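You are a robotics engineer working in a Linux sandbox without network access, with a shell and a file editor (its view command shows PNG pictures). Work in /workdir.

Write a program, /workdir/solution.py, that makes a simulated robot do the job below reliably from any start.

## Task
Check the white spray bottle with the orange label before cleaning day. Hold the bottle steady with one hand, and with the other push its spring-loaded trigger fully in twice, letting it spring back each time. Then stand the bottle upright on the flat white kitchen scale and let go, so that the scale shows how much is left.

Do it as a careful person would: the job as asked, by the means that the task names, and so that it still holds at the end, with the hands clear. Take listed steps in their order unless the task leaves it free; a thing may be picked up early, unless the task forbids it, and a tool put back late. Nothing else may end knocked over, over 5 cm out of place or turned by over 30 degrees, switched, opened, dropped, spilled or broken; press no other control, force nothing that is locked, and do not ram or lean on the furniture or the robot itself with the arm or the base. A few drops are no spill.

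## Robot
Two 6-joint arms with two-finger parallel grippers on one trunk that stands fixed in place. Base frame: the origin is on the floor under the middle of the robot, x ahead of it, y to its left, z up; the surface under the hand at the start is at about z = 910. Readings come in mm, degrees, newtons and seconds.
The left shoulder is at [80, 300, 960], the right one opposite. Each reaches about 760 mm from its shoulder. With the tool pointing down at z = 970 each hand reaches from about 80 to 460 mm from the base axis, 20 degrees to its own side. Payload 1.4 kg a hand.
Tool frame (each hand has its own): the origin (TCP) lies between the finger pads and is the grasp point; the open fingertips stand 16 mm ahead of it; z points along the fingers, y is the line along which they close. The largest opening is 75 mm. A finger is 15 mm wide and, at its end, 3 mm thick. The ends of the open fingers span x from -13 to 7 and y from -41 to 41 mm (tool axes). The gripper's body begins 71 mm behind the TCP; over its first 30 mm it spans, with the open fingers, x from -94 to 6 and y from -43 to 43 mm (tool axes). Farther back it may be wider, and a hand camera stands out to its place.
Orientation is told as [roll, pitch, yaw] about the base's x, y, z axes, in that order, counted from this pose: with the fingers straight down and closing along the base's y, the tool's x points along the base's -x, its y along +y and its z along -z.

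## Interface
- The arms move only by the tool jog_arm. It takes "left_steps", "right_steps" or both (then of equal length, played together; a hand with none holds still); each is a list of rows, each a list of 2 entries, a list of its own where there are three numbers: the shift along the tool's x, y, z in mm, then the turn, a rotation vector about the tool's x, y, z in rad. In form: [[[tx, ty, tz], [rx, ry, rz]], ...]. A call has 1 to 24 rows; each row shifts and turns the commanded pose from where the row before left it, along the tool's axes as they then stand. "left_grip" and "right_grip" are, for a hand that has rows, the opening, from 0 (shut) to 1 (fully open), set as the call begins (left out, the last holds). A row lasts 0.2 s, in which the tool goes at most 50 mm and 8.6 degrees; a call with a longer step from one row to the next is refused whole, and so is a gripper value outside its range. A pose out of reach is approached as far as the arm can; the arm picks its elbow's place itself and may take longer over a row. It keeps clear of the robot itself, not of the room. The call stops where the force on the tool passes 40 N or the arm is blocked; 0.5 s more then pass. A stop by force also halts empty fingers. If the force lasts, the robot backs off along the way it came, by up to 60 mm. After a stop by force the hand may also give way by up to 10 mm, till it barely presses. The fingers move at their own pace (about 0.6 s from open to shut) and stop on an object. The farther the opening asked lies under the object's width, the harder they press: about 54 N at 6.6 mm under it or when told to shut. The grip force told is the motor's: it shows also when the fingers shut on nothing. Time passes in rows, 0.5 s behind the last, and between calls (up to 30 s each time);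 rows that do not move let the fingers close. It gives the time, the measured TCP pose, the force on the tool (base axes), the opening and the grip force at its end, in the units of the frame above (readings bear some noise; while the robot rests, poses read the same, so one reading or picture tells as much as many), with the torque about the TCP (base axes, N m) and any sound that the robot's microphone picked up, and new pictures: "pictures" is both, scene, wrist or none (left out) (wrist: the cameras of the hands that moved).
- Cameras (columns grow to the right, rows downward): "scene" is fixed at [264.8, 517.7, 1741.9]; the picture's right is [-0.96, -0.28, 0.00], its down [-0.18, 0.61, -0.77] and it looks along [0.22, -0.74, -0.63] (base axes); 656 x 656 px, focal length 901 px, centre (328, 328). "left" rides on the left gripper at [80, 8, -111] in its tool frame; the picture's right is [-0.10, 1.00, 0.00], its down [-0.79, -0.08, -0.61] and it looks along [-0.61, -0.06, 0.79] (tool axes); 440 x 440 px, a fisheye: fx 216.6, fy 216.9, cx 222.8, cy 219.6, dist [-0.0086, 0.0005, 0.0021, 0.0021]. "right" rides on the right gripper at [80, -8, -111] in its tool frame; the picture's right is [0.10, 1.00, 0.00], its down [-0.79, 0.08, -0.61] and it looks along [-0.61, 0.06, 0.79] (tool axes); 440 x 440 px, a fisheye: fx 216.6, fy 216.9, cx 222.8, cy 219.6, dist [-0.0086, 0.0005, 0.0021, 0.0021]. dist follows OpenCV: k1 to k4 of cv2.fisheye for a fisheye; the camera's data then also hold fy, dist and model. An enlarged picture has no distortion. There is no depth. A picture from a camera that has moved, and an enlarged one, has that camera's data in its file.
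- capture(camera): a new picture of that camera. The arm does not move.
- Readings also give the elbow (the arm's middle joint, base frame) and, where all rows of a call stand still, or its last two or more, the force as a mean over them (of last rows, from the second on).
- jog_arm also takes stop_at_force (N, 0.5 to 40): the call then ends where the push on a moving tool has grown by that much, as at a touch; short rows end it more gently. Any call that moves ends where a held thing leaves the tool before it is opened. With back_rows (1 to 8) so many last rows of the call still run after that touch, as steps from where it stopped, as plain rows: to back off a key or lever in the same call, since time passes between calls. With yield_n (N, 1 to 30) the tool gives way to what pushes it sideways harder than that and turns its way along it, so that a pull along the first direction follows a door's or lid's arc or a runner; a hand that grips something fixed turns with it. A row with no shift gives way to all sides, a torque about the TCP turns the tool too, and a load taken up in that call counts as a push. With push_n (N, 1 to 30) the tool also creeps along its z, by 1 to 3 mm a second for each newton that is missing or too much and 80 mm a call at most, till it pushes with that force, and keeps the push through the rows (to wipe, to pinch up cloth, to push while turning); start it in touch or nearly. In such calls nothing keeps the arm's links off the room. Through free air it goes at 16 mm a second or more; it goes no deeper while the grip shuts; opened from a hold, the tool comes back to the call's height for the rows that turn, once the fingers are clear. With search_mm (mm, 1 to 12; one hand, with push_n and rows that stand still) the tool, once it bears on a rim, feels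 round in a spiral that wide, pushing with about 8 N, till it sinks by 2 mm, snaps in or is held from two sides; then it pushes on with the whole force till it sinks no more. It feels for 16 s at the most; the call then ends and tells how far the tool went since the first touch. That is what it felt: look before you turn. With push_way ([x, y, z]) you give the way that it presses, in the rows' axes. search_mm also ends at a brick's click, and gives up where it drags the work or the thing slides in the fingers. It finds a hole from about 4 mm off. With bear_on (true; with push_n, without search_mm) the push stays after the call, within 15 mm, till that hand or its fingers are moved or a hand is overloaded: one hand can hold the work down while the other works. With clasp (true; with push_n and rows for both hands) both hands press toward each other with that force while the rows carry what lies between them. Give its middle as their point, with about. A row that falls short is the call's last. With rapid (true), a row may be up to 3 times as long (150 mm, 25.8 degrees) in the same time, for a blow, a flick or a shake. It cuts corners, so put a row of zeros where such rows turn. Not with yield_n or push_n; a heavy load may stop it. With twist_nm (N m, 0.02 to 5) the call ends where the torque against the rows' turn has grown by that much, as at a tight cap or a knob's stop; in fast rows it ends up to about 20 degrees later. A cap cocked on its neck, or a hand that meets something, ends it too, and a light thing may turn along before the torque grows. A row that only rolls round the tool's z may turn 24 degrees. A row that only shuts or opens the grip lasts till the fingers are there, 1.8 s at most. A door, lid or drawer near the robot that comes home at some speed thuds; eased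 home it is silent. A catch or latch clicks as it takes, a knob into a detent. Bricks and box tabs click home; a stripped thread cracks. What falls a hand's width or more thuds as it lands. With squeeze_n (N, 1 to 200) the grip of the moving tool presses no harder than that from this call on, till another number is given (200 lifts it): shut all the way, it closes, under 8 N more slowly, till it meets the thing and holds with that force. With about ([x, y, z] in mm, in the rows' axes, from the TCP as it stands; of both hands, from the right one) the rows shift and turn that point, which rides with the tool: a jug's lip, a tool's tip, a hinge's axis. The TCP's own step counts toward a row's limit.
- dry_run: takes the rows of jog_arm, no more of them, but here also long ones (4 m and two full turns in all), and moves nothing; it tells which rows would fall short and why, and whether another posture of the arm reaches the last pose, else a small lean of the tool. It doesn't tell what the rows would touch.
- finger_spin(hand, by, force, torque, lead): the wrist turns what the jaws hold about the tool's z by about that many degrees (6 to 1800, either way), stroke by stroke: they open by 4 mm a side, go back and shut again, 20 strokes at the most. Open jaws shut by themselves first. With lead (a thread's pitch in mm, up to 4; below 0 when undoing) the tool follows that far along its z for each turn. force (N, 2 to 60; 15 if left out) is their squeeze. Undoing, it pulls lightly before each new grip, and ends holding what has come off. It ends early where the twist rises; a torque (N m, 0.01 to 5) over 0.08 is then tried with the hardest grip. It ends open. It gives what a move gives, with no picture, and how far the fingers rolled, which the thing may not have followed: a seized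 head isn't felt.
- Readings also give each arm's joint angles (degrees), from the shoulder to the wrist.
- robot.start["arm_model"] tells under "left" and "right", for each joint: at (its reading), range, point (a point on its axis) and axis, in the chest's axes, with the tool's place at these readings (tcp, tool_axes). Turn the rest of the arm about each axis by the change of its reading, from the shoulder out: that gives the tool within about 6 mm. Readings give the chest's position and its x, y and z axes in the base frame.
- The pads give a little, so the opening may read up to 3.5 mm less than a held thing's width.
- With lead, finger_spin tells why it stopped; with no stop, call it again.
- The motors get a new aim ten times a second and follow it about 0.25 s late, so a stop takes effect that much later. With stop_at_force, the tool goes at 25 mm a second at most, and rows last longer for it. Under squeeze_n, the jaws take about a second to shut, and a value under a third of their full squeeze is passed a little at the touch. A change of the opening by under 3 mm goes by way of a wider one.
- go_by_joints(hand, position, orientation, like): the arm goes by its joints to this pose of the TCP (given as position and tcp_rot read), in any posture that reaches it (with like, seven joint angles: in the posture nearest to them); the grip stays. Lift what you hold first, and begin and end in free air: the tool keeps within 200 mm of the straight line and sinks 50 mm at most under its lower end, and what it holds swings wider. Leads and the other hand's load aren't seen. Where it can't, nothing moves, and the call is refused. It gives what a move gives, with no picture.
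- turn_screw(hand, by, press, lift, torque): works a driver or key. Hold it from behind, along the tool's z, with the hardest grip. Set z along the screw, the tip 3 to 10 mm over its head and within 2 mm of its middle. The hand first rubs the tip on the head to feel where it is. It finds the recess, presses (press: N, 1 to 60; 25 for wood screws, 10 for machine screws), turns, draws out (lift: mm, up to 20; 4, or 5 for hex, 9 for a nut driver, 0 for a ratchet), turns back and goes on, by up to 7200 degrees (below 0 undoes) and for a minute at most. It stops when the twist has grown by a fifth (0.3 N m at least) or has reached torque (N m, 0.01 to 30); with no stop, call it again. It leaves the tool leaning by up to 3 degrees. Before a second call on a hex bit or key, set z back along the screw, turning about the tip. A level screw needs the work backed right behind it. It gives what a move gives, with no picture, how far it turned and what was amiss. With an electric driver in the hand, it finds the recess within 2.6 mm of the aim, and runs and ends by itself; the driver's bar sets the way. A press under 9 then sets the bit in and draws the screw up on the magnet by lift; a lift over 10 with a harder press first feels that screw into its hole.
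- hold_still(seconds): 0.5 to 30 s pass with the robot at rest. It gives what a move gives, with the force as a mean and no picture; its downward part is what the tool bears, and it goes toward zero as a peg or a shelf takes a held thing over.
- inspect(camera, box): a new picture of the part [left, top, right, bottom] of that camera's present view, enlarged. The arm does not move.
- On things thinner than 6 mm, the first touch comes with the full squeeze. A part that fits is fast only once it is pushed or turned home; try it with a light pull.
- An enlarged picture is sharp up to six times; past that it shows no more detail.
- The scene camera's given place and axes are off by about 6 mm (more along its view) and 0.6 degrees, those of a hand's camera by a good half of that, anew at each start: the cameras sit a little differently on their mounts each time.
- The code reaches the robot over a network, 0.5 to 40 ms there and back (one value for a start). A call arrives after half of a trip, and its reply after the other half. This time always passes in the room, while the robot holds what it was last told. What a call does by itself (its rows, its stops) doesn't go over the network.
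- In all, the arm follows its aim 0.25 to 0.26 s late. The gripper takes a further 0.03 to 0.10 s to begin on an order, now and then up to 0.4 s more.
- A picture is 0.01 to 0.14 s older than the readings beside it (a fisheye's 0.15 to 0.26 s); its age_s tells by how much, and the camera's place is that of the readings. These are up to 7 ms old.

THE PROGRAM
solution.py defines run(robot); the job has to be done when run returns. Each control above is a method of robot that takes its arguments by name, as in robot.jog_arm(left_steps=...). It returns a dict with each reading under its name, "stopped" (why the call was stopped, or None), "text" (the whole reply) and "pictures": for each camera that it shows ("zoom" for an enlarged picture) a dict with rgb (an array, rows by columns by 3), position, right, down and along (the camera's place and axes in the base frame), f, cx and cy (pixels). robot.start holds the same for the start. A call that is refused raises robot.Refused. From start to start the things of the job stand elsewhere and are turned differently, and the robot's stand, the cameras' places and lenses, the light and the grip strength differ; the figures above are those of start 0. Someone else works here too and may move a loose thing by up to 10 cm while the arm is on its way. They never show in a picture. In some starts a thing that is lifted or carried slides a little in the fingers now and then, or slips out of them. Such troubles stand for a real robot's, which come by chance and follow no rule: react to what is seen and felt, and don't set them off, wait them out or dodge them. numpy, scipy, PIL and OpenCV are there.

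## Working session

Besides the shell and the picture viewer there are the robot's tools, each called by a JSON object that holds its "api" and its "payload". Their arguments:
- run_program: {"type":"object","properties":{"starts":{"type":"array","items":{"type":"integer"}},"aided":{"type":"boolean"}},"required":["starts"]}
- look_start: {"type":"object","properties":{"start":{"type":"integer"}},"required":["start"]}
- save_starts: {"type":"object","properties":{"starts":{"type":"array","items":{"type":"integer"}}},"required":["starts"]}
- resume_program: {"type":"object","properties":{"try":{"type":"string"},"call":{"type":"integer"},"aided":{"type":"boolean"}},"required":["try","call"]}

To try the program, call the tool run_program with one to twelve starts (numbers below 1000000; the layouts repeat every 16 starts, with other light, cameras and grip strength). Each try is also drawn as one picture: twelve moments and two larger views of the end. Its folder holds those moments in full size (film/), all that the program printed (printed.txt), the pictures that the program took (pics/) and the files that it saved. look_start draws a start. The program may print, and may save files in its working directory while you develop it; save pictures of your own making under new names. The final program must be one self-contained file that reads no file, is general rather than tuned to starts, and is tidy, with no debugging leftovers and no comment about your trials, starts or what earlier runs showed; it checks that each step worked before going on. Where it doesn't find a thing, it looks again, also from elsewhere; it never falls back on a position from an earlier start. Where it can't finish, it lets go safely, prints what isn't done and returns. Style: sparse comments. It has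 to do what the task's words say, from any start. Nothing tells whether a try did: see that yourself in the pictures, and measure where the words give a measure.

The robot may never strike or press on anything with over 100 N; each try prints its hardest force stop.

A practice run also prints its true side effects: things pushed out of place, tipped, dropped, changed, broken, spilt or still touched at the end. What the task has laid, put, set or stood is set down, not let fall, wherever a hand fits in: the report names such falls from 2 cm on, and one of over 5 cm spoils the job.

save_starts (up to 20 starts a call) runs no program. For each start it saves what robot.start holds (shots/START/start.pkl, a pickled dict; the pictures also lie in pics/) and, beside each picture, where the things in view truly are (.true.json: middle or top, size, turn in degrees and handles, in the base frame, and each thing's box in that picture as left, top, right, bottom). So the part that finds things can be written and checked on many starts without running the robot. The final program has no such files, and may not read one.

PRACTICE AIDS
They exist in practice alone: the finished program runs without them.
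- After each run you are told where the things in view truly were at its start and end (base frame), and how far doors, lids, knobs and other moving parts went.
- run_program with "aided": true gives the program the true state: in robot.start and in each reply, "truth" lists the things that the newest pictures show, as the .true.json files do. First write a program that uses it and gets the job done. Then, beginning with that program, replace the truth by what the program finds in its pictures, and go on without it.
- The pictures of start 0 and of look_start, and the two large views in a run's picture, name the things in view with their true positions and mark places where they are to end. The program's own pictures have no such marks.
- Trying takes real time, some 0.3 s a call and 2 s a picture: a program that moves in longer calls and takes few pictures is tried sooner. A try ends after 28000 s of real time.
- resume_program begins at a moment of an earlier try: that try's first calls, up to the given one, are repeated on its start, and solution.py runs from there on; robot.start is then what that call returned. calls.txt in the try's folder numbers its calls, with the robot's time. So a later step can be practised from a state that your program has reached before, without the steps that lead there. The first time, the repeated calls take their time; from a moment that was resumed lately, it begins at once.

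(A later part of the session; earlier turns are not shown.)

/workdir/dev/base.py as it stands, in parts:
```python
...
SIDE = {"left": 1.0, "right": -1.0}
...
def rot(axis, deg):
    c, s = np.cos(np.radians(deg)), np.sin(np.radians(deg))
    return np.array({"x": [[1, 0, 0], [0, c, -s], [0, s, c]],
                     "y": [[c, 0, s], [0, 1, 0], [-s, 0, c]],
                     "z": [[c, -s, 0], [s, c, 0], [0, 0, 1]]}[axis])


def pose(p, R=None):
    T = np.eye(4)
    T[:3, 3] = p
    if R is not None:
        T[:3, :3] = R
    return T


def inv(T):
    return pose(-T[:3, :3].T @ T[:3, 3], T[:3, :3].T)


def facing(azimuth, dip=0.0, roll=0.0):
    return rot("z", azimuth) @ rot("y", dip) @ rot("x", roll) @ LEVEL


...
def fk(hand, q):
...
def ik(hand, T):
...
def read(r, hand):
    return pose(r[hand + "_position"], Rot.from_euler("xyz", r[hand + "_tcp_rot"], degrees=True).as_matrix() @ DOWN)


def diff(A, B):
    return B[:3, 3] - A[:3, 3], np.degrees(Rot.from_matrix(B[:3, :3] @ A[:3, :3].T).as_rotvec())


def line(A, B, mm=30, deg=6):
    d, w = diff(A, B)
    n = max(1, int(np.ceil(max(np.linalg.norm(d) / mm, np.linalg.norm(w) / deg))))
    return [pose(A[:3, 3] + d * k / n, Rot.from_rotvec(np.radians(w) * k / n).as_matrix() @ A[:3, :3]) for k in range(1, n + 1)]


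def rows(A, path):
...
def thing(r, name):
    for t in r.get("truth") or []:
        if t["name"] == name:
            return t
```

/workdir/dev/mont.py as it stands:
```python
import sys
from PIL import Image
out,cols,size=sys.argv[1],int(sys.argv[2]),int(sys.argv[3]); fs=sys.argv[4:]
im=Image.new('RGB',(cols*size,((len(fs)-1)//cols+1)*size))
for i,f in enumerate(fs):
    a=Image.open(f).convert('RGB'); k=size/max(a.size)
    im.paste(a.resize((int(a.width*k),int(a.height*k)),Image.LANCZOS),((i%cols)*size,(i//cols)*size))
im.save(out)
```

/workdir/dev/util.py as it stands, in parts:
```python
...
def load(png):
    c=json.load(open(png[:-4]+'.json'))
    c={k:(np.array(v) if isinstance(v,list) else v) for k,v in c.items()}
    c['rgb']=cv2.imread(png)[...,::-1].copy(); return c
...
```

View /workdir/pics/a.png

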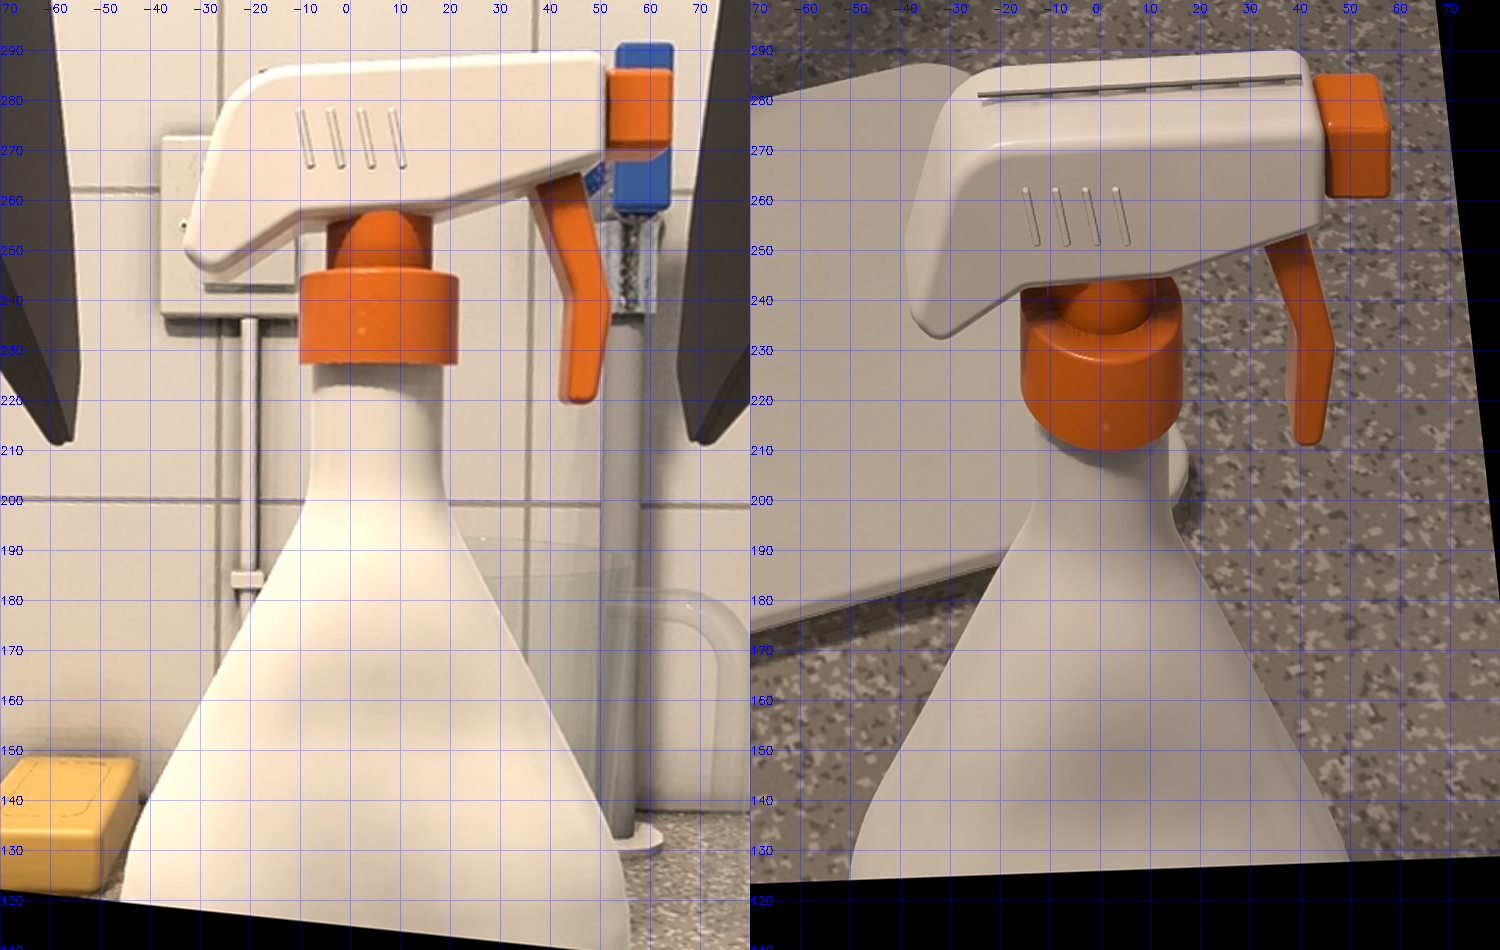

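View /workdir/pics/b.png

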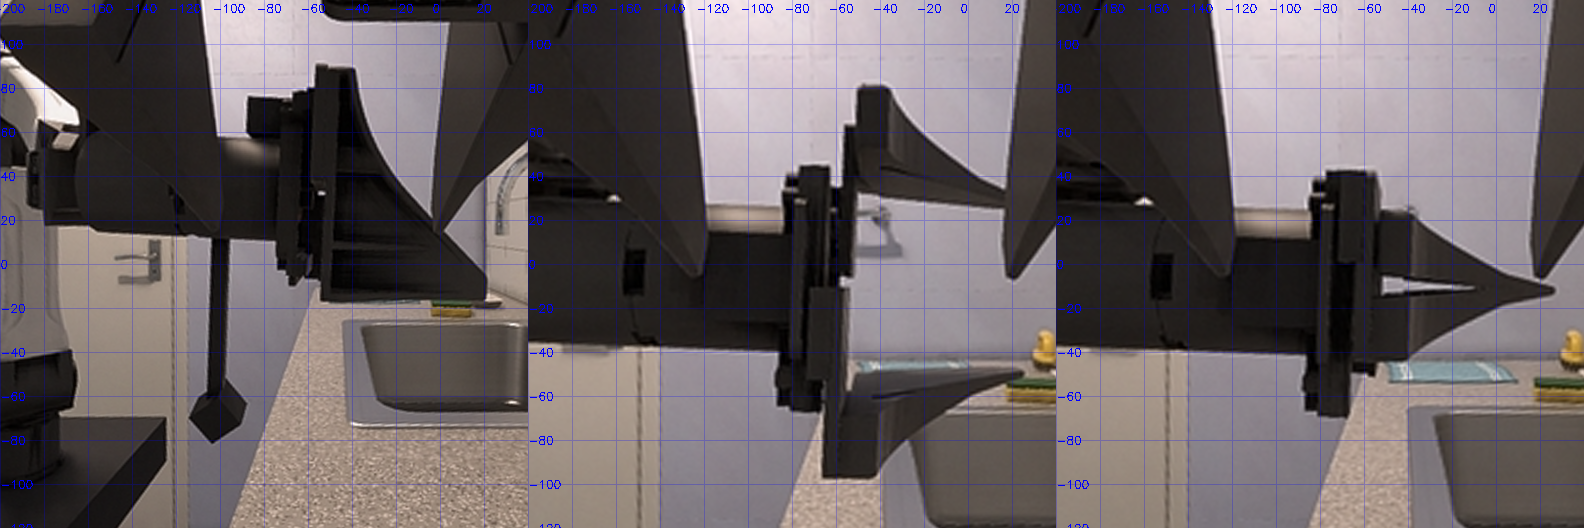

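```bash
cd /workdir; cat > dev/vis.py <<'E'

from scipy.ndimage import map_coordinates
from scipy.optimize import least_squares
from scipy.spatial import ConvexHull

COUNTER = 910.0


def apply(T, P):
    return np.asarray(P, float) @ T[:3, :3].T + T[:3, 3]


def unit(v):
    return v / np.linalg.norm(v, axis=-1, keepdims=True)


class View:
    """A picture and its camera."""

    def __init__(self, pic):
        self.rgb = np.asarray(pic["rgb"])
        axes = np.array([pic["right"], pic["down"], pic["along"]], float).T
        self.T = pose(pic["position"], Rot.from_matrix(axes).as_matrix())
        self.f = np.array([pic["f"], pic.get("fy", pic["f"])], float)
        self.c = np.array([pic["cx"], pic["cy"]], float)
        self.dist = pic.get("dist") if pic.get("model") == "fisheye" else None

    @property
    def eye(self):
        return self.T[:3, 3]

    def project(self, P):
        d = apply(inv(self.T), P)
        if self.dist is None:
            return self.c + self.f * d[..., :2] / np.maximum(d[..., 2:], 1e-3)
        r = np.linalg.norm(d[..., :2], axis=-1, keepdims=True) + 1e-9
        t = np.arctan2(r, d[..., 2:])
        return self.c + self.f * d[..., :2] / r * t * np.polyval([*self.dist[::-1], 1], t * t)

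    def rays(self, px):
        m = (np.asarray(px, float) - self.c) / self.f
        r = np.linalg.norm(m, axis=-1, keepdims=True) + 1e-9
        t = np.arctan(r)
        if self.dist is not None:
            for _ in range(6):
                t = r / np.polyval([*self.dist[::-1], 1], t * t)
        return np.concatenate([m / r * np.sin(t), np.cos(t)], -1) @ self.T[:3, :3].T

    def on_level(self, px, z):
        d = self.rays(px)
        return self.eye + d * (z - self.eye[2]) / d[..., 2:]

    def inside(self, px, margin=0):
        return np.all((px >= margin) & (px <= np.array(self.rgb.shape[1::-1]) - margin), axis=-1)

    def sample(self, image, P):
        px = (self.project(P) - 0.5).astype(np.float32)
        return cv2.remap(image, px[..., 0], px[..., 1], cv2.INTER_LINEAR)

    def orange(self):
        r, g, b = np.moveaxis(cv2.GaussianBlur(self.rgb.astype(np.float32), (0, 0), 0.6), 2, 0)
        return ((r - b > 0.52 * r) & (r - b > 35) & (g - b < 0.54 * (r - b)) & (g - b > 0.1 * (r - b))).astype(np.uint8)


def sight_axes(eye, point, up):
    ahead = unit(point - eye)
    across = unit(np.cross(ahead, up))
    return across, np.cross(ahead, across), ahead


class Solid:
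    """A convex piece of the bottle."""

    def __init__(self, points, orange=False, hinged=False):
        self.points, self.orange, self.hinged = np.array(points, float), orange, hinged
        self.planes = np.unique(ConvexHull(self.points).equations.round(4), axis=0)

    def depth(self, eye, rays):
        gap, rate = self.planes[:, :3] @ eye + self.planes[:, 3], rays @ self.planes[:, :3].T
        t = -gap / np.where(rate == 0, 1e-12, rate)
        near, far = np.where(rate < 0, t, 0).max(-1), np.where(rate < 0, np.inf, t).min(-1)
        return np.where(near < far, near, np.inf)


def ring(z, a, b=None, power=2.0, n=24):
    t = np.arange(n) * 2 * np.pi / n
    c, s = np.cos(t), np.sin(t)
    k = (np.abs(c) ** power + np.abs(s) ** power) ** (-1 / power)
    return list(np.c_[a * c * k, (b or a) * s * k, np.full(n, z)])


def slab(outline, half):
    return [(u, v, z) for u, z in outline for v in (-half, half)]


def make_parts(s):
    return [
        Solid(ring(s[1], s[0]) + ring(s[2], s[0]), True),
        Solid(ring(226, s[3], n=16) + ring(241, s[3], n=16), True),
        Solid(slab([(s[4], s[6]), (s[5], s[6]), (s[5], s[7]), (s[4], s[7])], s[8]), True),
        Solid(slab([(s[9], 247), (s[10], 247), (s[12], s[13]), (s[11], s[13])], s[17]), True, True),
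        Solid(slab([(s[11], s[13]), (s[12], s[13]), (s[15], s[16]), (s[14], s[16])], s[17]), True, True),
        Solid(slab([(-15, 238), (11, 239), (45, 248), (45, 269), (-22, 267), (-30, 262)], 12.5)),
        Solid(slab([(-15, 238), (-33, 227), (-39, 230), (-31, 261), (-22, 267)], 12.5)),
        Solid(ring(180, 13, n=12) + ring(208, 13, n=12)),
        Solid(ring(0, 52, 29, 3, 12) + ring(108, 52, 29, 3, 12) + ring(182, 13, n=12)),
    ]

SHAPE = [16, 208, 227, 10.5, 45.5, 58.5, 251, 266.5, 7.5, 31, 40, 38.5, 46.3, 220, 37.5, 43.5, 200, 7]
PARTS = make_parts(SHAPE)
PIVOT = np.array([33.0, 0, 248])
HEAD = np.array([0.0, 0, 230])


def hinge(pull):
    return pose(PIVOT, rot("y", pull)) @ pose(-PIVOT)


def first_hit(eye, targets, pull):
    """Index of the piece seen from eye toward each target (bottle frame), -1 for none."""
    back = inv(hinge(pull))
    rays = targets - eye
    depth = np.array([s.depth(apply(back, eye), rays @ back[:3, :3].T) if s.hinged else s.depth(eye, rays) for s in PARTS])
    return np.where(np.isfinite(depth.min(0)), depth.argmin(0), -1)


def is_orange(hit):
    return np.array([s.orange for s in PARTS] + [False])[hit]


def outline(eye, pull):
    """Visible border of the orange pieces: points, outward steps and the piece of each."""
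    across, down, ahead = sight_axes(eye, HEAD, np.array([0, 0, 1.0]))
    points, normals, owner = [], [], []
    for i, s in enumerate(PARTS):
        if not s.orange:
            continue
        V = apply(hinge(pull), s.points) if s.hinged else s.points
        flat = (V - eye) @ np.c_[across, down] / ((V - eye) @ ahead)[:, None]
        hull = V[ConvexHull(flat).vertices]
        edge = np.roll(hull, -1, 0) - hull
        run = np.r_[0, np.cumsum(np.linalg.norm(np.cross(edge, unit(hull - eye)), axis=1))]
        at = np.arange(0.5, run[-1], 1.2)
        k = np.searchsorted(run, at) - 1
        P = hull[k] + edge[k] * ((at - run[k]) / np.diff(run)[k])[:, None]
        points.append(P)
        normals.append(unit(np.cross(edge[k], P - eye)))
        owner.append(np.full(len(P), i))
    P, N, owner = map(np.concatenate, (points, normals, owner))
    keep = (first_hit(eye, P - 0.3 * N, pull) == owner) & ~is_orange(first_hit(eye, P + 1.0 * N, pull))
    return P[keep], N[keep], owner[keep]


def signed_distance(mask):
    out = cv2.distanceTransform(1 - mask, cv2.DIST_L2, cv2.DIST_MASK_PRECISE)
    inn = cv2.distanceTransform(mask, cv2.DIST_L2, cv2.DIST_MASK_PRECISE)
    return cv2.GaussianBlur(np.clip(np.where(mask > 0, 0.5 - inn, out - 0.5), -200, 200), (0, 0), 0.8)


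def match(view, mask, B, turns, reach):
    """Coarse poses near B, best first, by sliding the orange silhouette over the picture."""
    centre = apply(B, HEAD)
    across, down, _ = sight_axes(view.eye, centre, B[:3, 2])

    def grid(w, h):
        u, v = np.meshgrid(np.arange(-w, w + 1, 2.0), np.arange(-h, h + 1, 2.0))
        return centre + u[..., None] * across + v[..., None] * down

    seen = cv2.GaussianBlur(view.sample(mask.astype(np.float32), grid(66 + reach, 66 + reach)), (0, 0), 1.0)
    found = []
    for turn in turns:
        C = B @ pose([0, 0, 0], rot("z", turn))
        model = is_orange(first_hit(apply(inv(C), view.eye), apply(inv(C), grid(66, 66)), 0)).astype(np.float32)
        model = cv2.GaussianBlur(model, (0, 0), 1.0)
        both = cv2.matchTemplate(seen, model, cv2.TM_CCORR)
        score = 2 * both / (cv2.matchTemplate(seen * seen, np.ones_like(model), cv2.TM_CCORR) + (model * model).sum() + 1e-6)
        _, best, _, (u, v) = cv2.minMaxLoc(score)
        found.append((best, pose((2 * u - reach) * across + (2 * v - reach) * down) @ C))
    return sorted(found, key=lambda f: -f[0])


def nudged(B, x):
    centre = apply(B, HEAD)
    return pose(centre + x[:3], Rot.from_rotvec(np.radians(x[3:6])).as_matrix()) @ pose(-centre) @ B
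E
cat > dev/calib.py <<'E'
import sys,json; sys.path.insert(0,'/workdir/dev')
from util import load
exec(open('dev/base.py').read()+open('dev/vis.py').read())
L=[('002_start12/pics/002',(511,40,17.4),1),('002_start13/pics/002',(583,35,215.3),1),('003_start2/pics/005',(590,69,-90),0),('003_start2/pics/023',(590,69,-90),0)]
D=[]
for f,(x,y,a),sc in L:
    v=View(load(f'runs/{f}_zoom.png')); m=v.orange(); B0=pose([x,y,910],rot('z',a))
    s,B=match(v,m,B0,[0],40)[0]; print(f,s,B[:3,3]-B0[:3,3])
    D.append([v,signed_distance(m),B,sc,B.copy()])
s=np.array(SHAPE,float); X=np.zeros((len(D),6))
for it in range(8):
    PARTS=make_parts(s); S=[]
    for (v,sd,B,sc,_),x in zip(D,X):
        P,N,o=outline(apply(inv(nudged(B,x)),v.eye),0)
        J=np.zeros((len(P),3,len(s)))
        dV=[[a.points-b.points for a,b in zip(make_parts(s+np.eye(len(s))[j]),PARTS)] for j in range(len(s))]
        for n,(p,i) in enumerate(zip(P,o)):
            V=PARTS[i].points; d=np.linalg.norm(V-p,axis=1); E=d[:,None]+d[None]-np.linalg.norm(V[:,None]-V[None],axis=2)
            a,b=np.unravel_index(E.argmin(),E.shape); w=d[b]/(d[a]+d[b]+1e-9)
            for j in range(len(s)): J[n,:,j]=w*dV[j][i][a]+(1-w)*dV[j][i][b]
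        S.append((P,J))
    def res(z):
        ds=z[:len(s)]; out=[(s+ds-SHAPE)/1.5*.3]
        for (v,sd,B,sc,_),x,(P,J) in zip(D,z[len(s):].reshape(-1,6),S):
            W=apply(nudged(B,x),P+J@ds); px=v.project(W)-.5
            k=np.linalg.norm(W[0]-v.eye)/v.f[0]
            r=map_coordinates(sd,px.T[::-1],order=1,mode='nearest')*min(k,.3)
            out+=[np.sign(r)*np.sqrt(np.log1p((r/.5)**2))*.5,x[:3]/(3 if sc else 20),x[3:]/(.5 if sc else 6)]
        return np.concatenate(out)
    z=least_squares(res,np.r_[np.zeros(len(s)),X.ravel()],diff_step=None,jac=lambda z:np.array([(res(z+e*.02)-res(z-e*.02))/.04 for e in np.eye(len(z))]).T,max_nfev=15)
    s=s+z.x[:len(s)];X=z.x[len(s):].reshape(-1,6); print(z.cost)
print(s.round(1).tolist());print(X)
PARTS=make_parts(s);ims=[]
for (v,sd,B,sc,_),x in zip(D,X):
    C=nudged(B,x);P,N,o=outline(apply(inv(C),v.eye),0);px=v.project(apply(C,P))
    c=px.mean(0);h=np.abs(px-c).max()*1.3;k=250/h
    im=cv2.warpAffine(v.rgb[...,::-1].copy(),np.array([[k,0,250-k*(c[0]-.5)],[0,k,250-k*(c[1]-.5)]]),(500,500))
    for p in (px-c)*k+250: cv2.circle(im,tuple(p.round().astype(int)),1,(0,255,0),-1)
    for q in PARTS[5:7]:
        for p in (v.project(apply(C,q.points))-c)*k+250: cv2.circle(im,tuple(p.round().astype(int)),2,(255,0,0),-1)
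    ims.append(im)
cv2.imwrite('pics/a.png',np.vstack([np.hstack(ims[:2]),np.hstack(ims[2:])]))
E
time python3 dev/calib.py
```

```text
002_start12/pics/002 0.9785208106040955 [ 2.9 -6.7  9.5]
002_start13/pics/002 0.9755145907402039 [5.8 1.9 1.7]
003_start2/pics/005 0.9602817296981812 [-1.8 -3.9 19.9]
003_start2/pics/023 0.9727042317390442 [-8.1  5.8  6. ]
13.578527511505845
12.609598443679076
12.813985507621538
12.717152331598898
12.645308710381446
12.620398330092957
12.640078670157758
12.625395219582941
[16.1, 208.3, 226.0, 10.5, 44.4, 56.8, 252.3, 266.1, 7.7, 30.0, 39.4, 39.9, 46.3, 220.4, 39.3, 43.2, 201.3, 5.8]
[[-0.3  1.3 -0.1  0.  -0.   0. ]
 [ 0.5  0.2 -1.1 -0.  -0.  -0.1]
 [ 8.  -2.3 -0.4  0.5 -3.8 -1.6]
 [ 3.5  1.8 -0.5  1.6 -0.4  1. ]]
real	0m3.281s
user	0m5.117s
sys	0m0.080s
```

View /workdir/pics/a.png

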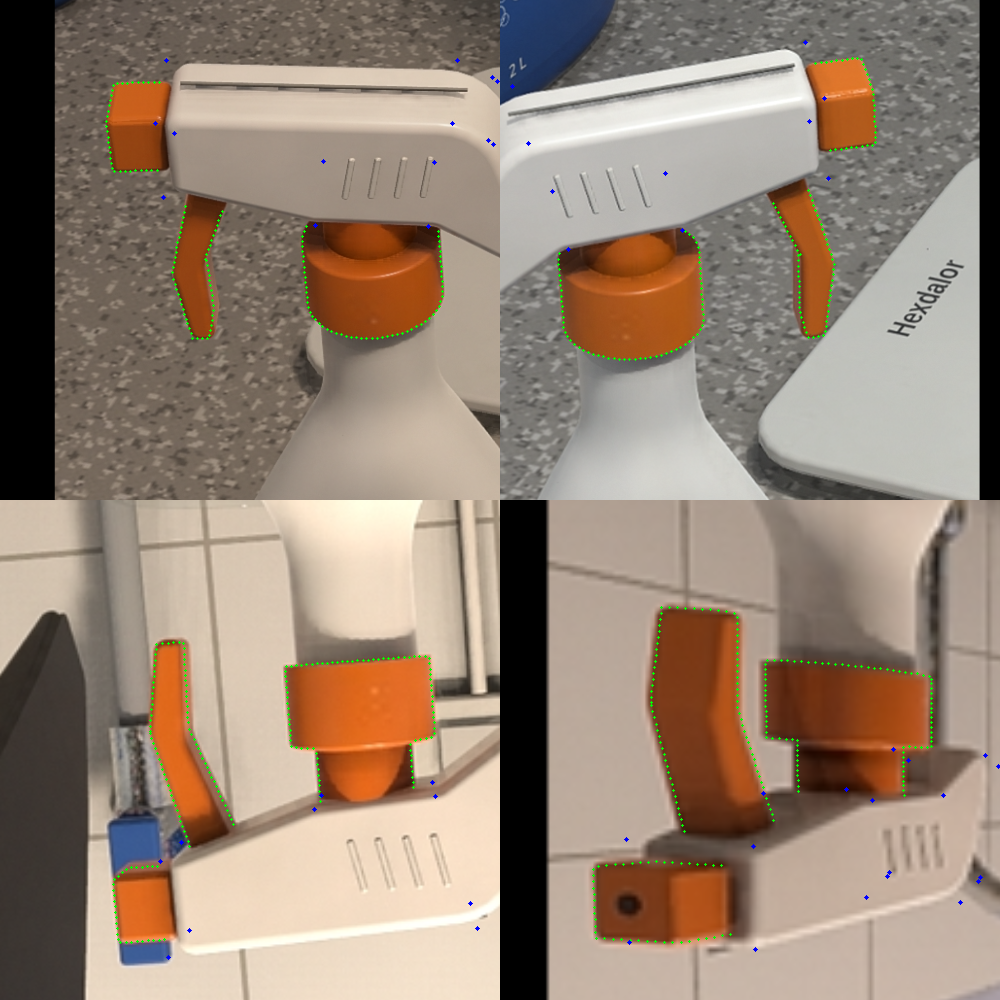

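```bash
cd /workdir; python3 - <<'E'
s=open('dev/vis.py').read()
s=s.replace("SHAPE = [16, 208, 227, 10.5, 45.5, 58.5, 251, 266.5, 7.5, 31, 40, 38.5, 46.3, 220, 37.5, 43.5, 200, 7]","SHAPE = [16.1,208.2,226.2,10.5,44.6,57.2,251.8,266.4,7.4,30.5,39.4,39.6,46.2,220.3,39,43.2,201,6.4]").replace("12.5))","11.5))")
s+='''

def fit(view, mask, B, lean=4.0, pull=0.0, pull_free=False):
    """Refines pose B on the orange borders; gives pose, trigger angle, share and count of border points that agree."""
    field = signed_distance(mask)
    dark = ((view.rgb.max(2) < 75) & (mask == 0)).astype(np.float32)
    x = np.r_[np.zeros(6), pull]
    home = x.copy()
    prior = 1 / np.array([30, 30, 30, lean, lean, 15, 30 if pull_free else 0.01]) ** 2

    def at(image, px):
        return map_coordinates(image, (px - 0.5).T[::-1], order=1, mode="nearest")

    for soft in (3, 3, 2, 2, 1.5, 1, 1, 0.7, 0.5, 0.5, 0.5):
        C = nudged(B, x)
        P, N, owner = outline(apply(inv(C), view.eye), x[6])
        W, M = apply(C, P), N @ C[:3, :3].T
        px, out = view.project(W), view.project(W + M)
        scale = np.linalg.norm(out - px, axis=1) + 1e-9
        gap = at(field, px) / scale
        slope = (at(field, out) - at(field, 2 * px - out)) / scale / 2
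        shown = view.inside(px, 2) & (at(dark, 2 * px - out) < 0.5)
        weight = shown * (slope > 0.4) / (1 + (gap / soft) ** 2) ** 2
        swing = np.cross(P - PIVOT, N)[:, 1] * np.array([s.hinged for s in PARTS])[owner]
        J = np.c_[M, np.radians(np.cross(W - apply(C, HEAD), M)), np.radians(swing)]
        H = J.T @ (J * weight[:, None]) + np.diag(prior)
        x -= np.linalg.solve(H, J.T @ (weight * gap) + prior * (x - home))
    good = shown & (np.abs(gap) < np.maximum(0.8, 1.0 / scale))
    return nudged(B, x), x[6], good.sum() / max(shown.sum(), 1), good.sum(), np.sqrt(np.diag(np.linalg.inv(H)))
'''
open('dev/vis.py','w').write(s)
E
cat > dev/exp.py <<'E'

import pickle
def jpath(hand, A, B):
    a, b = ik(hand, A), ik(hand, B)
    for n in range(2, 100):
        P = [fk(hand, a + (b - a) * k / n) for k in range(n + 1)]
        if all(np.linalg.norm(diff(x, y)[0]) < 35 and np.linalg.norm(diff(x, y)[1]) < 7 for x, y in zip(P, P[1:])):
            return P[1:]

def show(B):
    return f"{B[:3, 3]} {Rot.from_matrix(B[:3, :3]).as_euler('xyz', degrees=True)}"

class X:
    def __init__(s, robot):
        s.robot = robot; s.r = robot.start; s.cmd = {h: read(s.r, h) for h in SIDE}
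    def go(s, h, path, say=None, **kw):
        for i in range(0, len(path), 24):
            s.r = r = s.robot.jog_arm(**{h + "_steps": rows(s.cmd[h], path[i:i + 24])}, **kw)
            s.cmd[h] = path[i:i + 24][-1]
        if say or r["stopped"]:
            print(say, h[0], r["stopped"] or "", *diff(s.cmd[h], read(r, h)), "F", r[h + "_contact_force"], "w", r[h + "_gripper_width"], s.tr())
    def tr(s):
        b, t = thing(s.r, "spray bottle"), thing(s.r, "spray bottle trigger")
        return (b and (b["centre"], b["yaw"], b["tilt"], b["foot_top_z"][0])), t and (t["pivot"], t["now"])
    def to(s, h, T, mm=20, deg=4, **kw):
        s.go(h, line(s.cmd[h], T, mm, deg), **kw)
    def exact(s, h, T, tol=1.5, n=5):
        for k in range(n):
            d, w = diff(read(s.r, h), T)
            if np.linalg.norm(d) < tol: break
            s.go(h, [pose(d * .7) @ s.cmd[h]])
        print("  exact", k, diff(read(s.r, h), T)[0])
    def look(s, cam, B, half=75, **kw):
        v = View(s.robot.capture(camera=cam)["pictures"][cam])
        c = apply(B, HEAD); a, d, _ = sight_axes(v.eye, c, np.array([0, 0, 1.]))
        px = v.project(np.array([c + half * e for e in (a, -a, d, -d)]))
        r = s.robot.inspect(camera=cam, box=[int(q) for q in (*px.min(0), *px.max(0))])
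        v = View(r["pictures"]["zoom"]); m = v.orange()
        sc, C = match(v, m, B, [-10, 0, 10], 40)[0]
        C, pull, share, n, sig = fit(v, m, C, **kw)
        print(" look", cam, round(sc, 2), apply(C, HEAD), show(C), round(pull, 1), round(share, 2), n, sig)
        return C
E
cat > dev/e3.py <<'E'

def run(robot):
    x = X(robot); b = thing(x.r, "spray bottle")
    phi = b["yaw"] + 180
    B = pose(b["centre"][:2] + [910], rot("z", phi))
    x.look("scene", B, lean=.5)
    R = facing(-10, -18); G = pose(np.array([0, 0, 195]) - 2 * R[:, 2], R)
    back = lambda d: pose(-d * facing(-10)[:, 2])
    x.go("right", jpath("right", x.cmd["right"], B @ back(110) @ G), say="pre")
    B = x.look("right", B)
    x.to("right", B @ back(50) @ G)
    B = x.look("right", B)
    x.to("right", B @ G); x.exact("right", B @ G)
    B = x.look("right", B)
    print("neck in tool", apply(inv(read(x.r, "right")) @ B, [0, 0, 195]))
    x.go("right", [x.cmd["right"]] * 5, right_grip=0, say="shut", pictures="both")
    H = inv(x.cmd["right"]) @ B
    for k in range(4):
        x.to("right", pose([0, 0, 8]) @ x.cmd["right"], say="lift", pictures="scene")
    T = pose([500, 20, 910 + 32], rot("z", 95)) @ G
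    x.to("right", T, mm=10, deg=3, say="carry", pictures="scene")
    for k in range(5):
        x.to("right", pose([0, 0, -8]) @ x.cmd["right"], say="lower", pictures="scene")
    B = read(x.r, "right") @ H
    print(show(B))
    x.look("scene", B, lean=3)
    R = facing(190, -10); P = lambda d: pose(np.array([44 + d, 0, 210]) - 16 * R[:, 2], R)
    x.go("left", jpath("left", x.cmd["left"], B @ P(90)), say="pre", left_grip=0)
    B = x.look("left", B)
    x.to("left", B @ P(35))
    B = x.look("left", B)
    x.to("left", B @ P(10)); x.exact("left", B @ P(10))
    B = x.look("left", B)
    for k in range(9):
        x.to("left", pose(-5 * B[:3, 0]) @ x.cmd["left"], say="push", pictures="both")
        print("   ", apply(inv(B) @ read(x.r, "left"), [0, 0, 16]), x.r["right_position"], x.r["right_contact_force"])
    x.look("left", B, pull=18, pull_free=True)
    x.look("scene", B, pull=18, pull_free=True)
    x.to("left", B @ P(20), say="back", pictures="both")
E
cat dev/base.py dev/vis.py dev/exp.py dev/e3.py > solution.py
```

```text
(no output)
```

{"api": "run_program", "payload": {"starts": [7], "aided": true}}

```text
start 7: the program ran to its end; ended at 36 s after 50 calls; force stops 0; side effects: spray is still touched; picture: runs/004_start7/film.png
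truly, at the start (base frame, mm): spray bottle middle [549.0, 4.0, 1045.0], turned -112.0 degrees; spray bottle trigger middle [562.0, 38.0, 1135.0], turned to -0.0 degrees (shut 0.0, open 20.0); kitchen scale pan top [528.0, -203.0, 928.0], turned -90.0 degrees; kitchen scale tare button middle [424.0, -258.0, 929.0], slid to -0.0 (shut 0.0, open 2.0); kitchen scale middle [510.0, -203.0, 919.0], turned -90.0 degrees; laundry detergent middle [810.0, -330.0, 1051.0], turned -98.0 degrees; lid middle [810.0, -330.0, 1176.0], turned -98.0 degrees; measuring jug middle [750.0, -33.0, 982.0], turned -120.0 degrees; washing machine soap drawer middle [475.0, 44.0, 770.0], slid to 0.0 (shut 0.0, open 200.0)
truly, at the end (base frame, mm): spray bottle middle [511.0, 4.0, 1046.0], turned -89.0 degrees; spray bottle trigger middle [507.0, 41.0, 1136.0], turned to -0.0 degrees (shut 0.0, open 20.0); kitchen scale pan top [528.0, -203.0, 928.0], turned -90.0 degrees; measuring jug middle [750.0, -33.0, 982.0], turned -120.0 degrees; kitchen scale middle [510.0, -203.0, 919.0], turned -90.0 degrees; kitchen scale tare button middle [424.0, -258.0, 929.0], slid to -0.0 (shut 0.0, open 2.0); washer inlet tap middle [873.0, -50.0, 1227.0], turned to 90.0 degrees (shut 0.0, open 90.0); bare soap bar middle [850.0, 147.0, 924.0], turned -180.0 degrees; washer mains rocker middle [927.0, 120.0, 1193.0], turned to 7.0 degrees (shut -7.0, open 7.0)
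truly, parts that move: spray bottle trigger turns from 0 (shut) to 20 (open) degrees: -0 at the start, -0 to 4.2 on the way, -0 at the end; kitchen scale tare button slides from 0 (shut) to 2 (open) mm: -0 at the start, -0 to -0 on the way, -0 at the end; washing machine soap drawer slides from 0 (shut) to 200 (open) mm: 0 at the start, 0 to 0 on the way, 0 at the end; washer inlet tap turns from 0 (shut) to 90 (open) degrees: 90 at the start, 90 to 90 on the way, 90 at the end; washer mains rocker turns from -7 (shut) to 7 (open) degrees: 7 at the start, 7 to 7 on the way, 7 at the end
0.94 119 [0.7 1.9 1.7 1.7 0.8 0.8 0. ]
 look left 0.86 [ 489.9    7.2 1147.5] [504.7  16.  918.2] [-3.8 -2.  93.2] -0.0 0.85 92 [0.4 3.1 2.2 2.9 0.7 0.5 0. ]
  exact 1 [ 0.  -0.3  0.9]
 look left 0.71 [ 491.     1.9 1155.4] [506.3   9.3 926. ] [-3.9 -1.7 92.9] 0.0 0.86 49 [0.8 5.4 4.6 3.7 1.  0.6 0. ]
push l  [-0.1  3.6 -8.2] [ 0.3  1.1 -0.1] F [-4.0, 2.6, -2.7] w 0.0 (([500.0, 18.0, 1045.0], -86.0, 1, 910.0), ([495.0, 49.0, 1159.0], -0.0))
    [ 56.4   1.6 200.8] [494.7, 19.0, 1114.6] [-0.5, 0.9, 4.9]
push l  [ 1.2  6.7 -7.7] [0.3 1.1 0.2] F [-2.3, 4.2, -2.4] w 0.0 (([501.0, 16.0, 1045.0], -87.0, 1, 910.0), ([497.0, 48.0, 1159.0], -0.0))
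    [ 54.4   0.1 201.1] [495.9, 18.1, 1114.4] [-1.2, -0.4, 6.0]
push l  [ 3.3  8.9 -7.3] [0.3 1.3 0.9] F [-2.8, 4.5, -2.7] w 0.0 (([503.0, 14.0, 1045.0], -87.0, 1, 910.0), ([500.0, 45.0, 1159.0], -0.0))
    [ 51.6  -2.3 201.2] [496.9, 16.6, 1114.7] [-0.9, -0.2, 5.0]
push l  [ 5.  10.9 -7. ] [0.2 1.3 1.6] F [-4.4, 5.9, -2.9] w 0.0 (([505.0, 11.0, 1045.0], -87.0, 1, 909.0), ([502.0, 42.0, 1159.0], -0.0))
    [ 48.5  -4.3 201.4] [498.6, 14.8, 1114.6] [-0.9, -1.7, 4.1]
push l  [ 6.  13.4 -6.9] [0.2 1.4 2. ] F [-3.5, 5.8, -2.3] w 0.0 (([507.0, 9.0, 1046.0], -88.0, 1, 909.0), ([504.0, 40.0, 1159.0], -0.0))
    [ 46.1  -5.5 201.4] [499.9, 13.1, 1114.7] [-1.8, -2.2, 4.6]
push l  [ 7.9 15.9 -6.2] [0.2 1.6 2.6] F [-6.2, 7.5, -2.4] w 0.0 (([509.0, 7.0, 1046.0], -88.0, 1, 909.0), ([506.0, 37.0, 1159.0], -0.0))
    [ 43.5  -7.8 201.8] [501.8, 10.8, 1114.9] [-1.0, -3.7, 4.9]
push l  [ 9.3 17.9 -6.2] [0.1 1.5 3.1] F [-3.6, 9.1, -2.3] w 0.0 (([511.0, 4.0, 1046.0], -89.0, 1, 909.0), ([508.0, 35.0, 1159.0], 0.3))
    [ 40.5  -9.4 201.7] [503.5, 8.8, 1114.9] [-1.2, -3.8, 4.3]
push l  [10.8 19.7 -6. ] [0.1 1.5 3.4] F [-5.1, 8.7, -2.6] w 0.0 (([512.0, 2.0, 1046.0], -89.0, 1, 909.0), ([510.0, 33.0, 1159.0], 2.3))
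    [ 37.2 -11.1 201.7] [505.2, 6.7, 1115.1] [-0.8, -4.3, 4.3]
push l  [12.2 21.5 -6.1] [0.1 1.7 3.6] F [-7.5, 11.9, -4.0] w 0.0 (([514.0, 0.0, 1046.0], -89.0, 1, 909.0), ([512.0, 31.0, 1159.0], 4.2))
    [ 34.  -12.6 201.4] [506.8, 4.8, 1115.1] [-1.5, -5.2, 3.3]
 look left 0.64 [ 503.3  -16.7 1154.1] [525.2 -12.8 925.2] [-5.4 -1.4 86.1] 17.4 0.94 49 [1.  7.8 7.2 3.1 2.3 2.7 6.9]
 look scene 0.94 [ 499.8    1.  1155.5] [513.7   4.4 926. ] [-3.4 -0.9 88.7] 8.3 0.81 98 [3.6 6.8 8.1 0.4 0.8 0.9 1.3]
back l  [ 2.6 -2.4 -0.5] [-0.1  0.2  0.2] F [3.0, -1.2, 0.2] w 0.0 (([511.0, 4.0, 1046.0], -89.0, 2, 909.0), ([506.0, 37.0, 1158.0], -0.0))
```

```bash
cd /workdir; head -22 runs/004_start7/printed.txt; P=runs/004_start7/pics; python3 dev/mont.py pics/a.png 4 390 $(ls $P/*zoom.png | tail -8)
```

```text
 look scene 0.99 [ 540.3   -1.4 1145.2] [539.9  -2.2 915.2] [ 0.   0.2 67.8] 0.0 0.99 152 [1.9 2.9 3.6 0.3 0.4 0.6 0. ]
pre r  [ 4.5 -2.7 -4.3] [-0.2  0.8 -0.6] F [5.9, -1.1, -0.9] w 75.2 (([549.0, 4.0, 1045.0], -112.0, 0, 910.0), ([561.0, 35.0, 1158.0], -0.0))
 look right 0.93 [ 538.6    8.8 1150.4] [535.8   8.4 920.5] [ 0.6  0.4 67. ] 0.0 0.91 49 [1.  2.1 2.2 3.5 2.  8.1 0. ]
 look right 0.92 [ 543.3   10.9 1153.3] [537.5   9.2 923.4] [ 1.   1.1 56.8] 0.0 0.81 42 [1.5 2.1 3.4 3.6 2.5 8.9 0. ]
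  exact 2 [-0.4 -0.3  0.4]
 look right 0.58 [ 548.8   12.8 1172.3] [543.5  10.9 942.4] [ 1.   0.9 67.4] 0.0 0.49 18 [ 3.4  3.6 10.2  4.   3.9 12.5  0. ]
neck in tool [-17.3  -2.4  12.1]
shut r  [-1.7 -0.2  0.1] [0.3 0.1 0. ] F [-3.4, -2.3, 0.0] w 32.1 (([543.0, 5.0, 1045.0], -126.0, 1, 910.0), ([561.0, 33.0, 1158.0], -0.0))
lift r  [-0.5 -0.2 -7.2] [ 0.1  0.5 -0.1] F [-1.5, -1.4, -4.2] w 32.1 (([543.0, 5.0, 1045.0], -126.0, 1, 910.0), ([563.0, 33.0, 1158.0], -0.0))
lift r  [  1.4  -0.1 -14.7] [-0.3  1.2 -0.2] F [-0.6, -1.1, -4.5] w 32.1 (([545.0, 6.0, 1046.0], -126.0, 1, 910.0), ([565.0, 34.0, 1158.0], -0.0))
lift r  [  2.5  -0.4 -22.2] [-1.   2.2 -0.3] F [-0.5, 0.8, -5.7] w 32.1 (([545.0, 6.0, 1046.0], -126.0, 1, 909.0), ([566.0, 35.0, 1158.0], -0.0))
lift r  [  4.5  -0.  -29.6] [-1.6  3.2 -0.2] F [-0.8, -0.2, -6.7] w 32.1 (([547.0, 7.0, 1046.0], -126.0, 2, 909.0), ([568.0, 36.0, 1158.0], -0.0))
carry r  [  0.2   1.8 -20.5] [-2.2  2.4  1. ] F [-8.5, -0.9, -3.0] w 32.1 (([503.0, 19.0, 1045.0], -86.0, 1, 910.0), ([502.0, 51.0, 1158.0], -0.0))
lower r  [ -0.9   2.2 -12.6] [-2.   2.1  1.2] F [0.4, 1.8, 0.0] w 32.1 (([502.0, 19.0, 1045.0], -86.0, 1, 910.0), ([501.0, 51.0, 1158.0], -0.0))
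lower r  [-2.4  1.8 -5.2] [-1.4  1.6  1.3] F [1.5, 1.5, 1.0] w 32.1 (([501.0, 19.0, 1045.0], -85.0, 0, 910.0), ([499.0, 50.0, 1158.0], -0.0))
lower r  [-4.7  1.2  2.5] [-1.   0.9  1.5] F [-0.5, 0.6, 3.6] w 32.1 (([500.0, 18.0, 1045.0], -85.0, 1, 910.0), ([496.0, 50.0, 1159.0], -0.0))
lower r  [-5.6  0.8 10.3] [-0.3  0.5  1.7] F [-1.7, -0.2, 4.5] w 32.1 (([499.0, 18.0, 1045.0], -85.0, 1, 910.0), ([495.0, 49.0, 1159.0], -0.0))
lower r  [-5.8  0.8 18.2] [0.9 0.  1. ] F [-0.4, -0.1, 5.7] w 32.1 (([499.0, 18.0, 1045.0], -86.0, 1, 910.0), ([495.0, 49.0, 1159.0], -0.0))
[495.5  26.3 939.7] [ -0.4  -0.9 106.7]
 look scene 0.97 [ 489.2   11.2 1146. ] [494.1  11.7 916.1] [-1.2 -0.1 92.9] 0.0 0.87 110 [2.2 4.2 5.3 0.4 0.4 0.7 0. ]
pre l  [ 3.9 -0.4 -3. ] [-0.   0.3  0.3] F [3.3, -1.4, 2.4] w 0.0 (([499.0, 18.0, 1045.0], -86.0, 1, 910.0), ([495.0, 49.0, 1159.0], -0.0))
 look left 0.93 [ 490.8   11.1 1151.1] [509.9  13.5 921.9] [-4.8 -0.3 93.1] 0.0 0.94 119 [0.7 1.9 1.7 1.7 0.8 0.8 0. ]
```

View /workdir/pics/a.png

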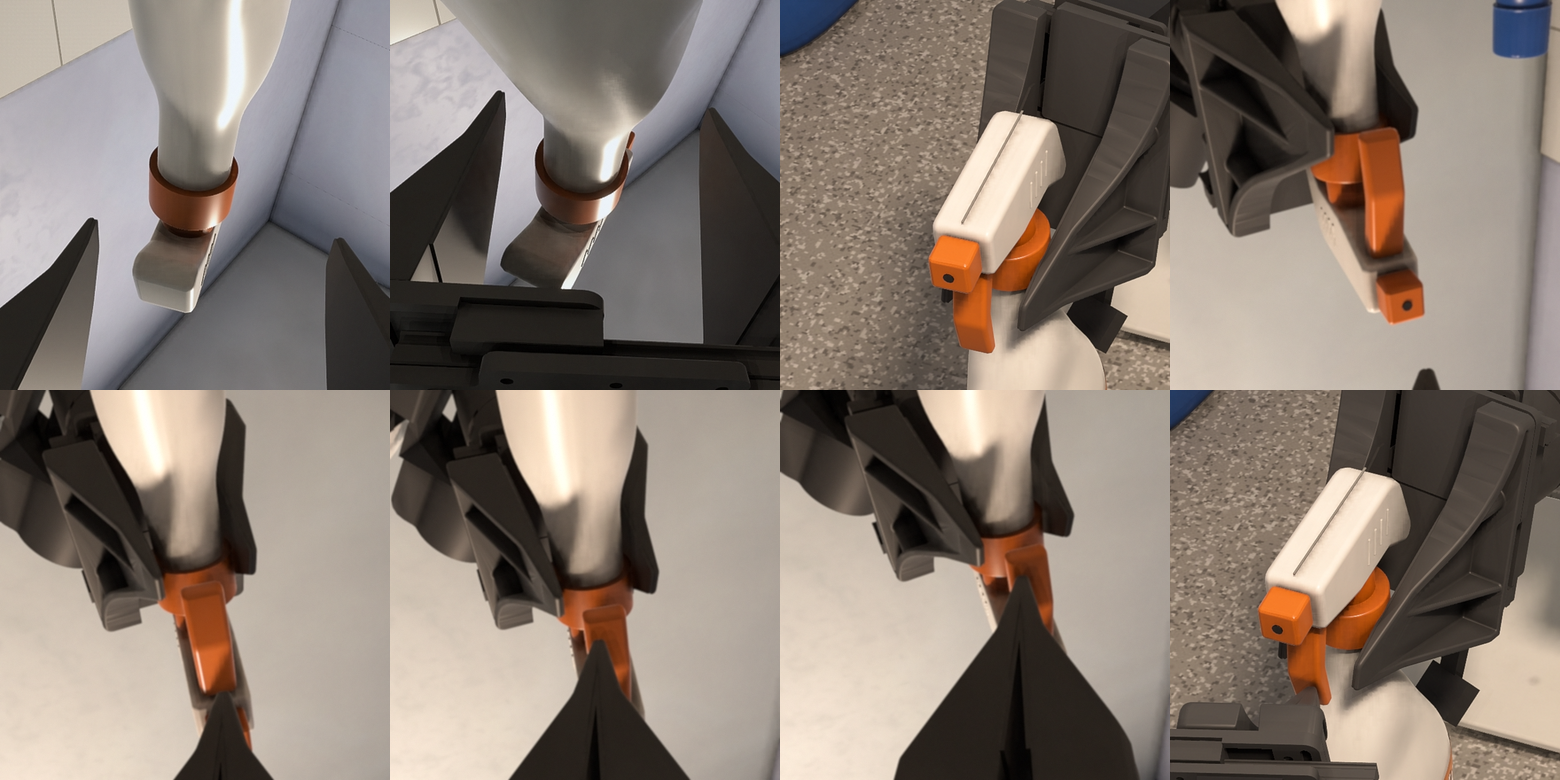

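```bash
cd /workdir; python3 - <<'E'
s=open('dev/exp.py').read()
s=s.replace("            s.cmd[h] = path[i:i + 24][-1]\n","            s.cmd[h] = path[i:i + 24][-1]\n            s.log.append((dict(s.cmd), {k: v for k, v in r.items() if k != 'pictures'})); pickle.dump(s.log, open('log.pkl', 'wb'))\n").replace("s.robot = robot;","s.log = []; s.robot = robot;")
open('dev/exp.py','w').write(s)
E
cat > dev/e4.py <<'E'

def run(robot):
    x = X(robot); b = thing(x.r, "spray bottle")
    phi = b["yaw"] + 180
    B = pose([541, 8, 912], rot("z", phi))
    R = facing(-25, -18); G = pose(np.array([0, 0, 190]) - 2 * R[:, 2], R)
    back = lambda d: pose(-d * facing(-25)[:, 2])
    x.go("right", jpath("right", x.cmd["right"], B @ back(110) @ G), say="pre")
    x.to("right", B @ G); x.exact("right", B @ G)
    x.go("right", [x.cmd["right"]] * 5, right_grip=0, say="shut", pictures="both")
    for k in range(7):
        x.to("right", pose([0, 0, 12]) @ x.cmd["right"], say="lift", pictures="scene")
    x.look("scene", pose([0,0,30]) @ B)
    for p, a in (([500, 20], 95), ([520, 60], 60), ([520, 0], 20), ([480, 0], 110), ([540, -10], 60), ([528, -203], 40)):
        x.to("right", pose(p + [912 + 84], rot("z", a)) @ G, mm=10, deg=3, say="carry", pictures="scene")
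    for k in range(6):
        x.to("right", pose([0, 0, -12]) @ x.cmd["right"], say="lower", pictures="scene")
    x.go("right", [x.cmd["right"]] * 5, right_grip=1, say="open", pictures="both")
    x.to("right", pose([-80, -20, 0]) @ x.cmd["right"], say="back", pictures="scene")
    robot.inspect(camera="scene", box=[230, 130, 430, 330])
    rng = np.random.default_rng(0)
    T = pose([400, 200, 1120], facing(-60, -10))
    x.go("left", jpath("left", x.cmd["left"], T))
    for k in range(40):
        d = rng.normal(size=6) * (1, .3, .1, .03)[k // 10]
        x.to("left", pose(T[:3, 3] + 20 * d[:3], Rot.from_rotvec(d[3:] * .1).as_matrix() @ T[:3, :3]), mm=10, deg=2)
E
cat dev/base.py dev/vis.py dev/exp.py dev/e4.py > solution.py
```

```text
(no output)
```

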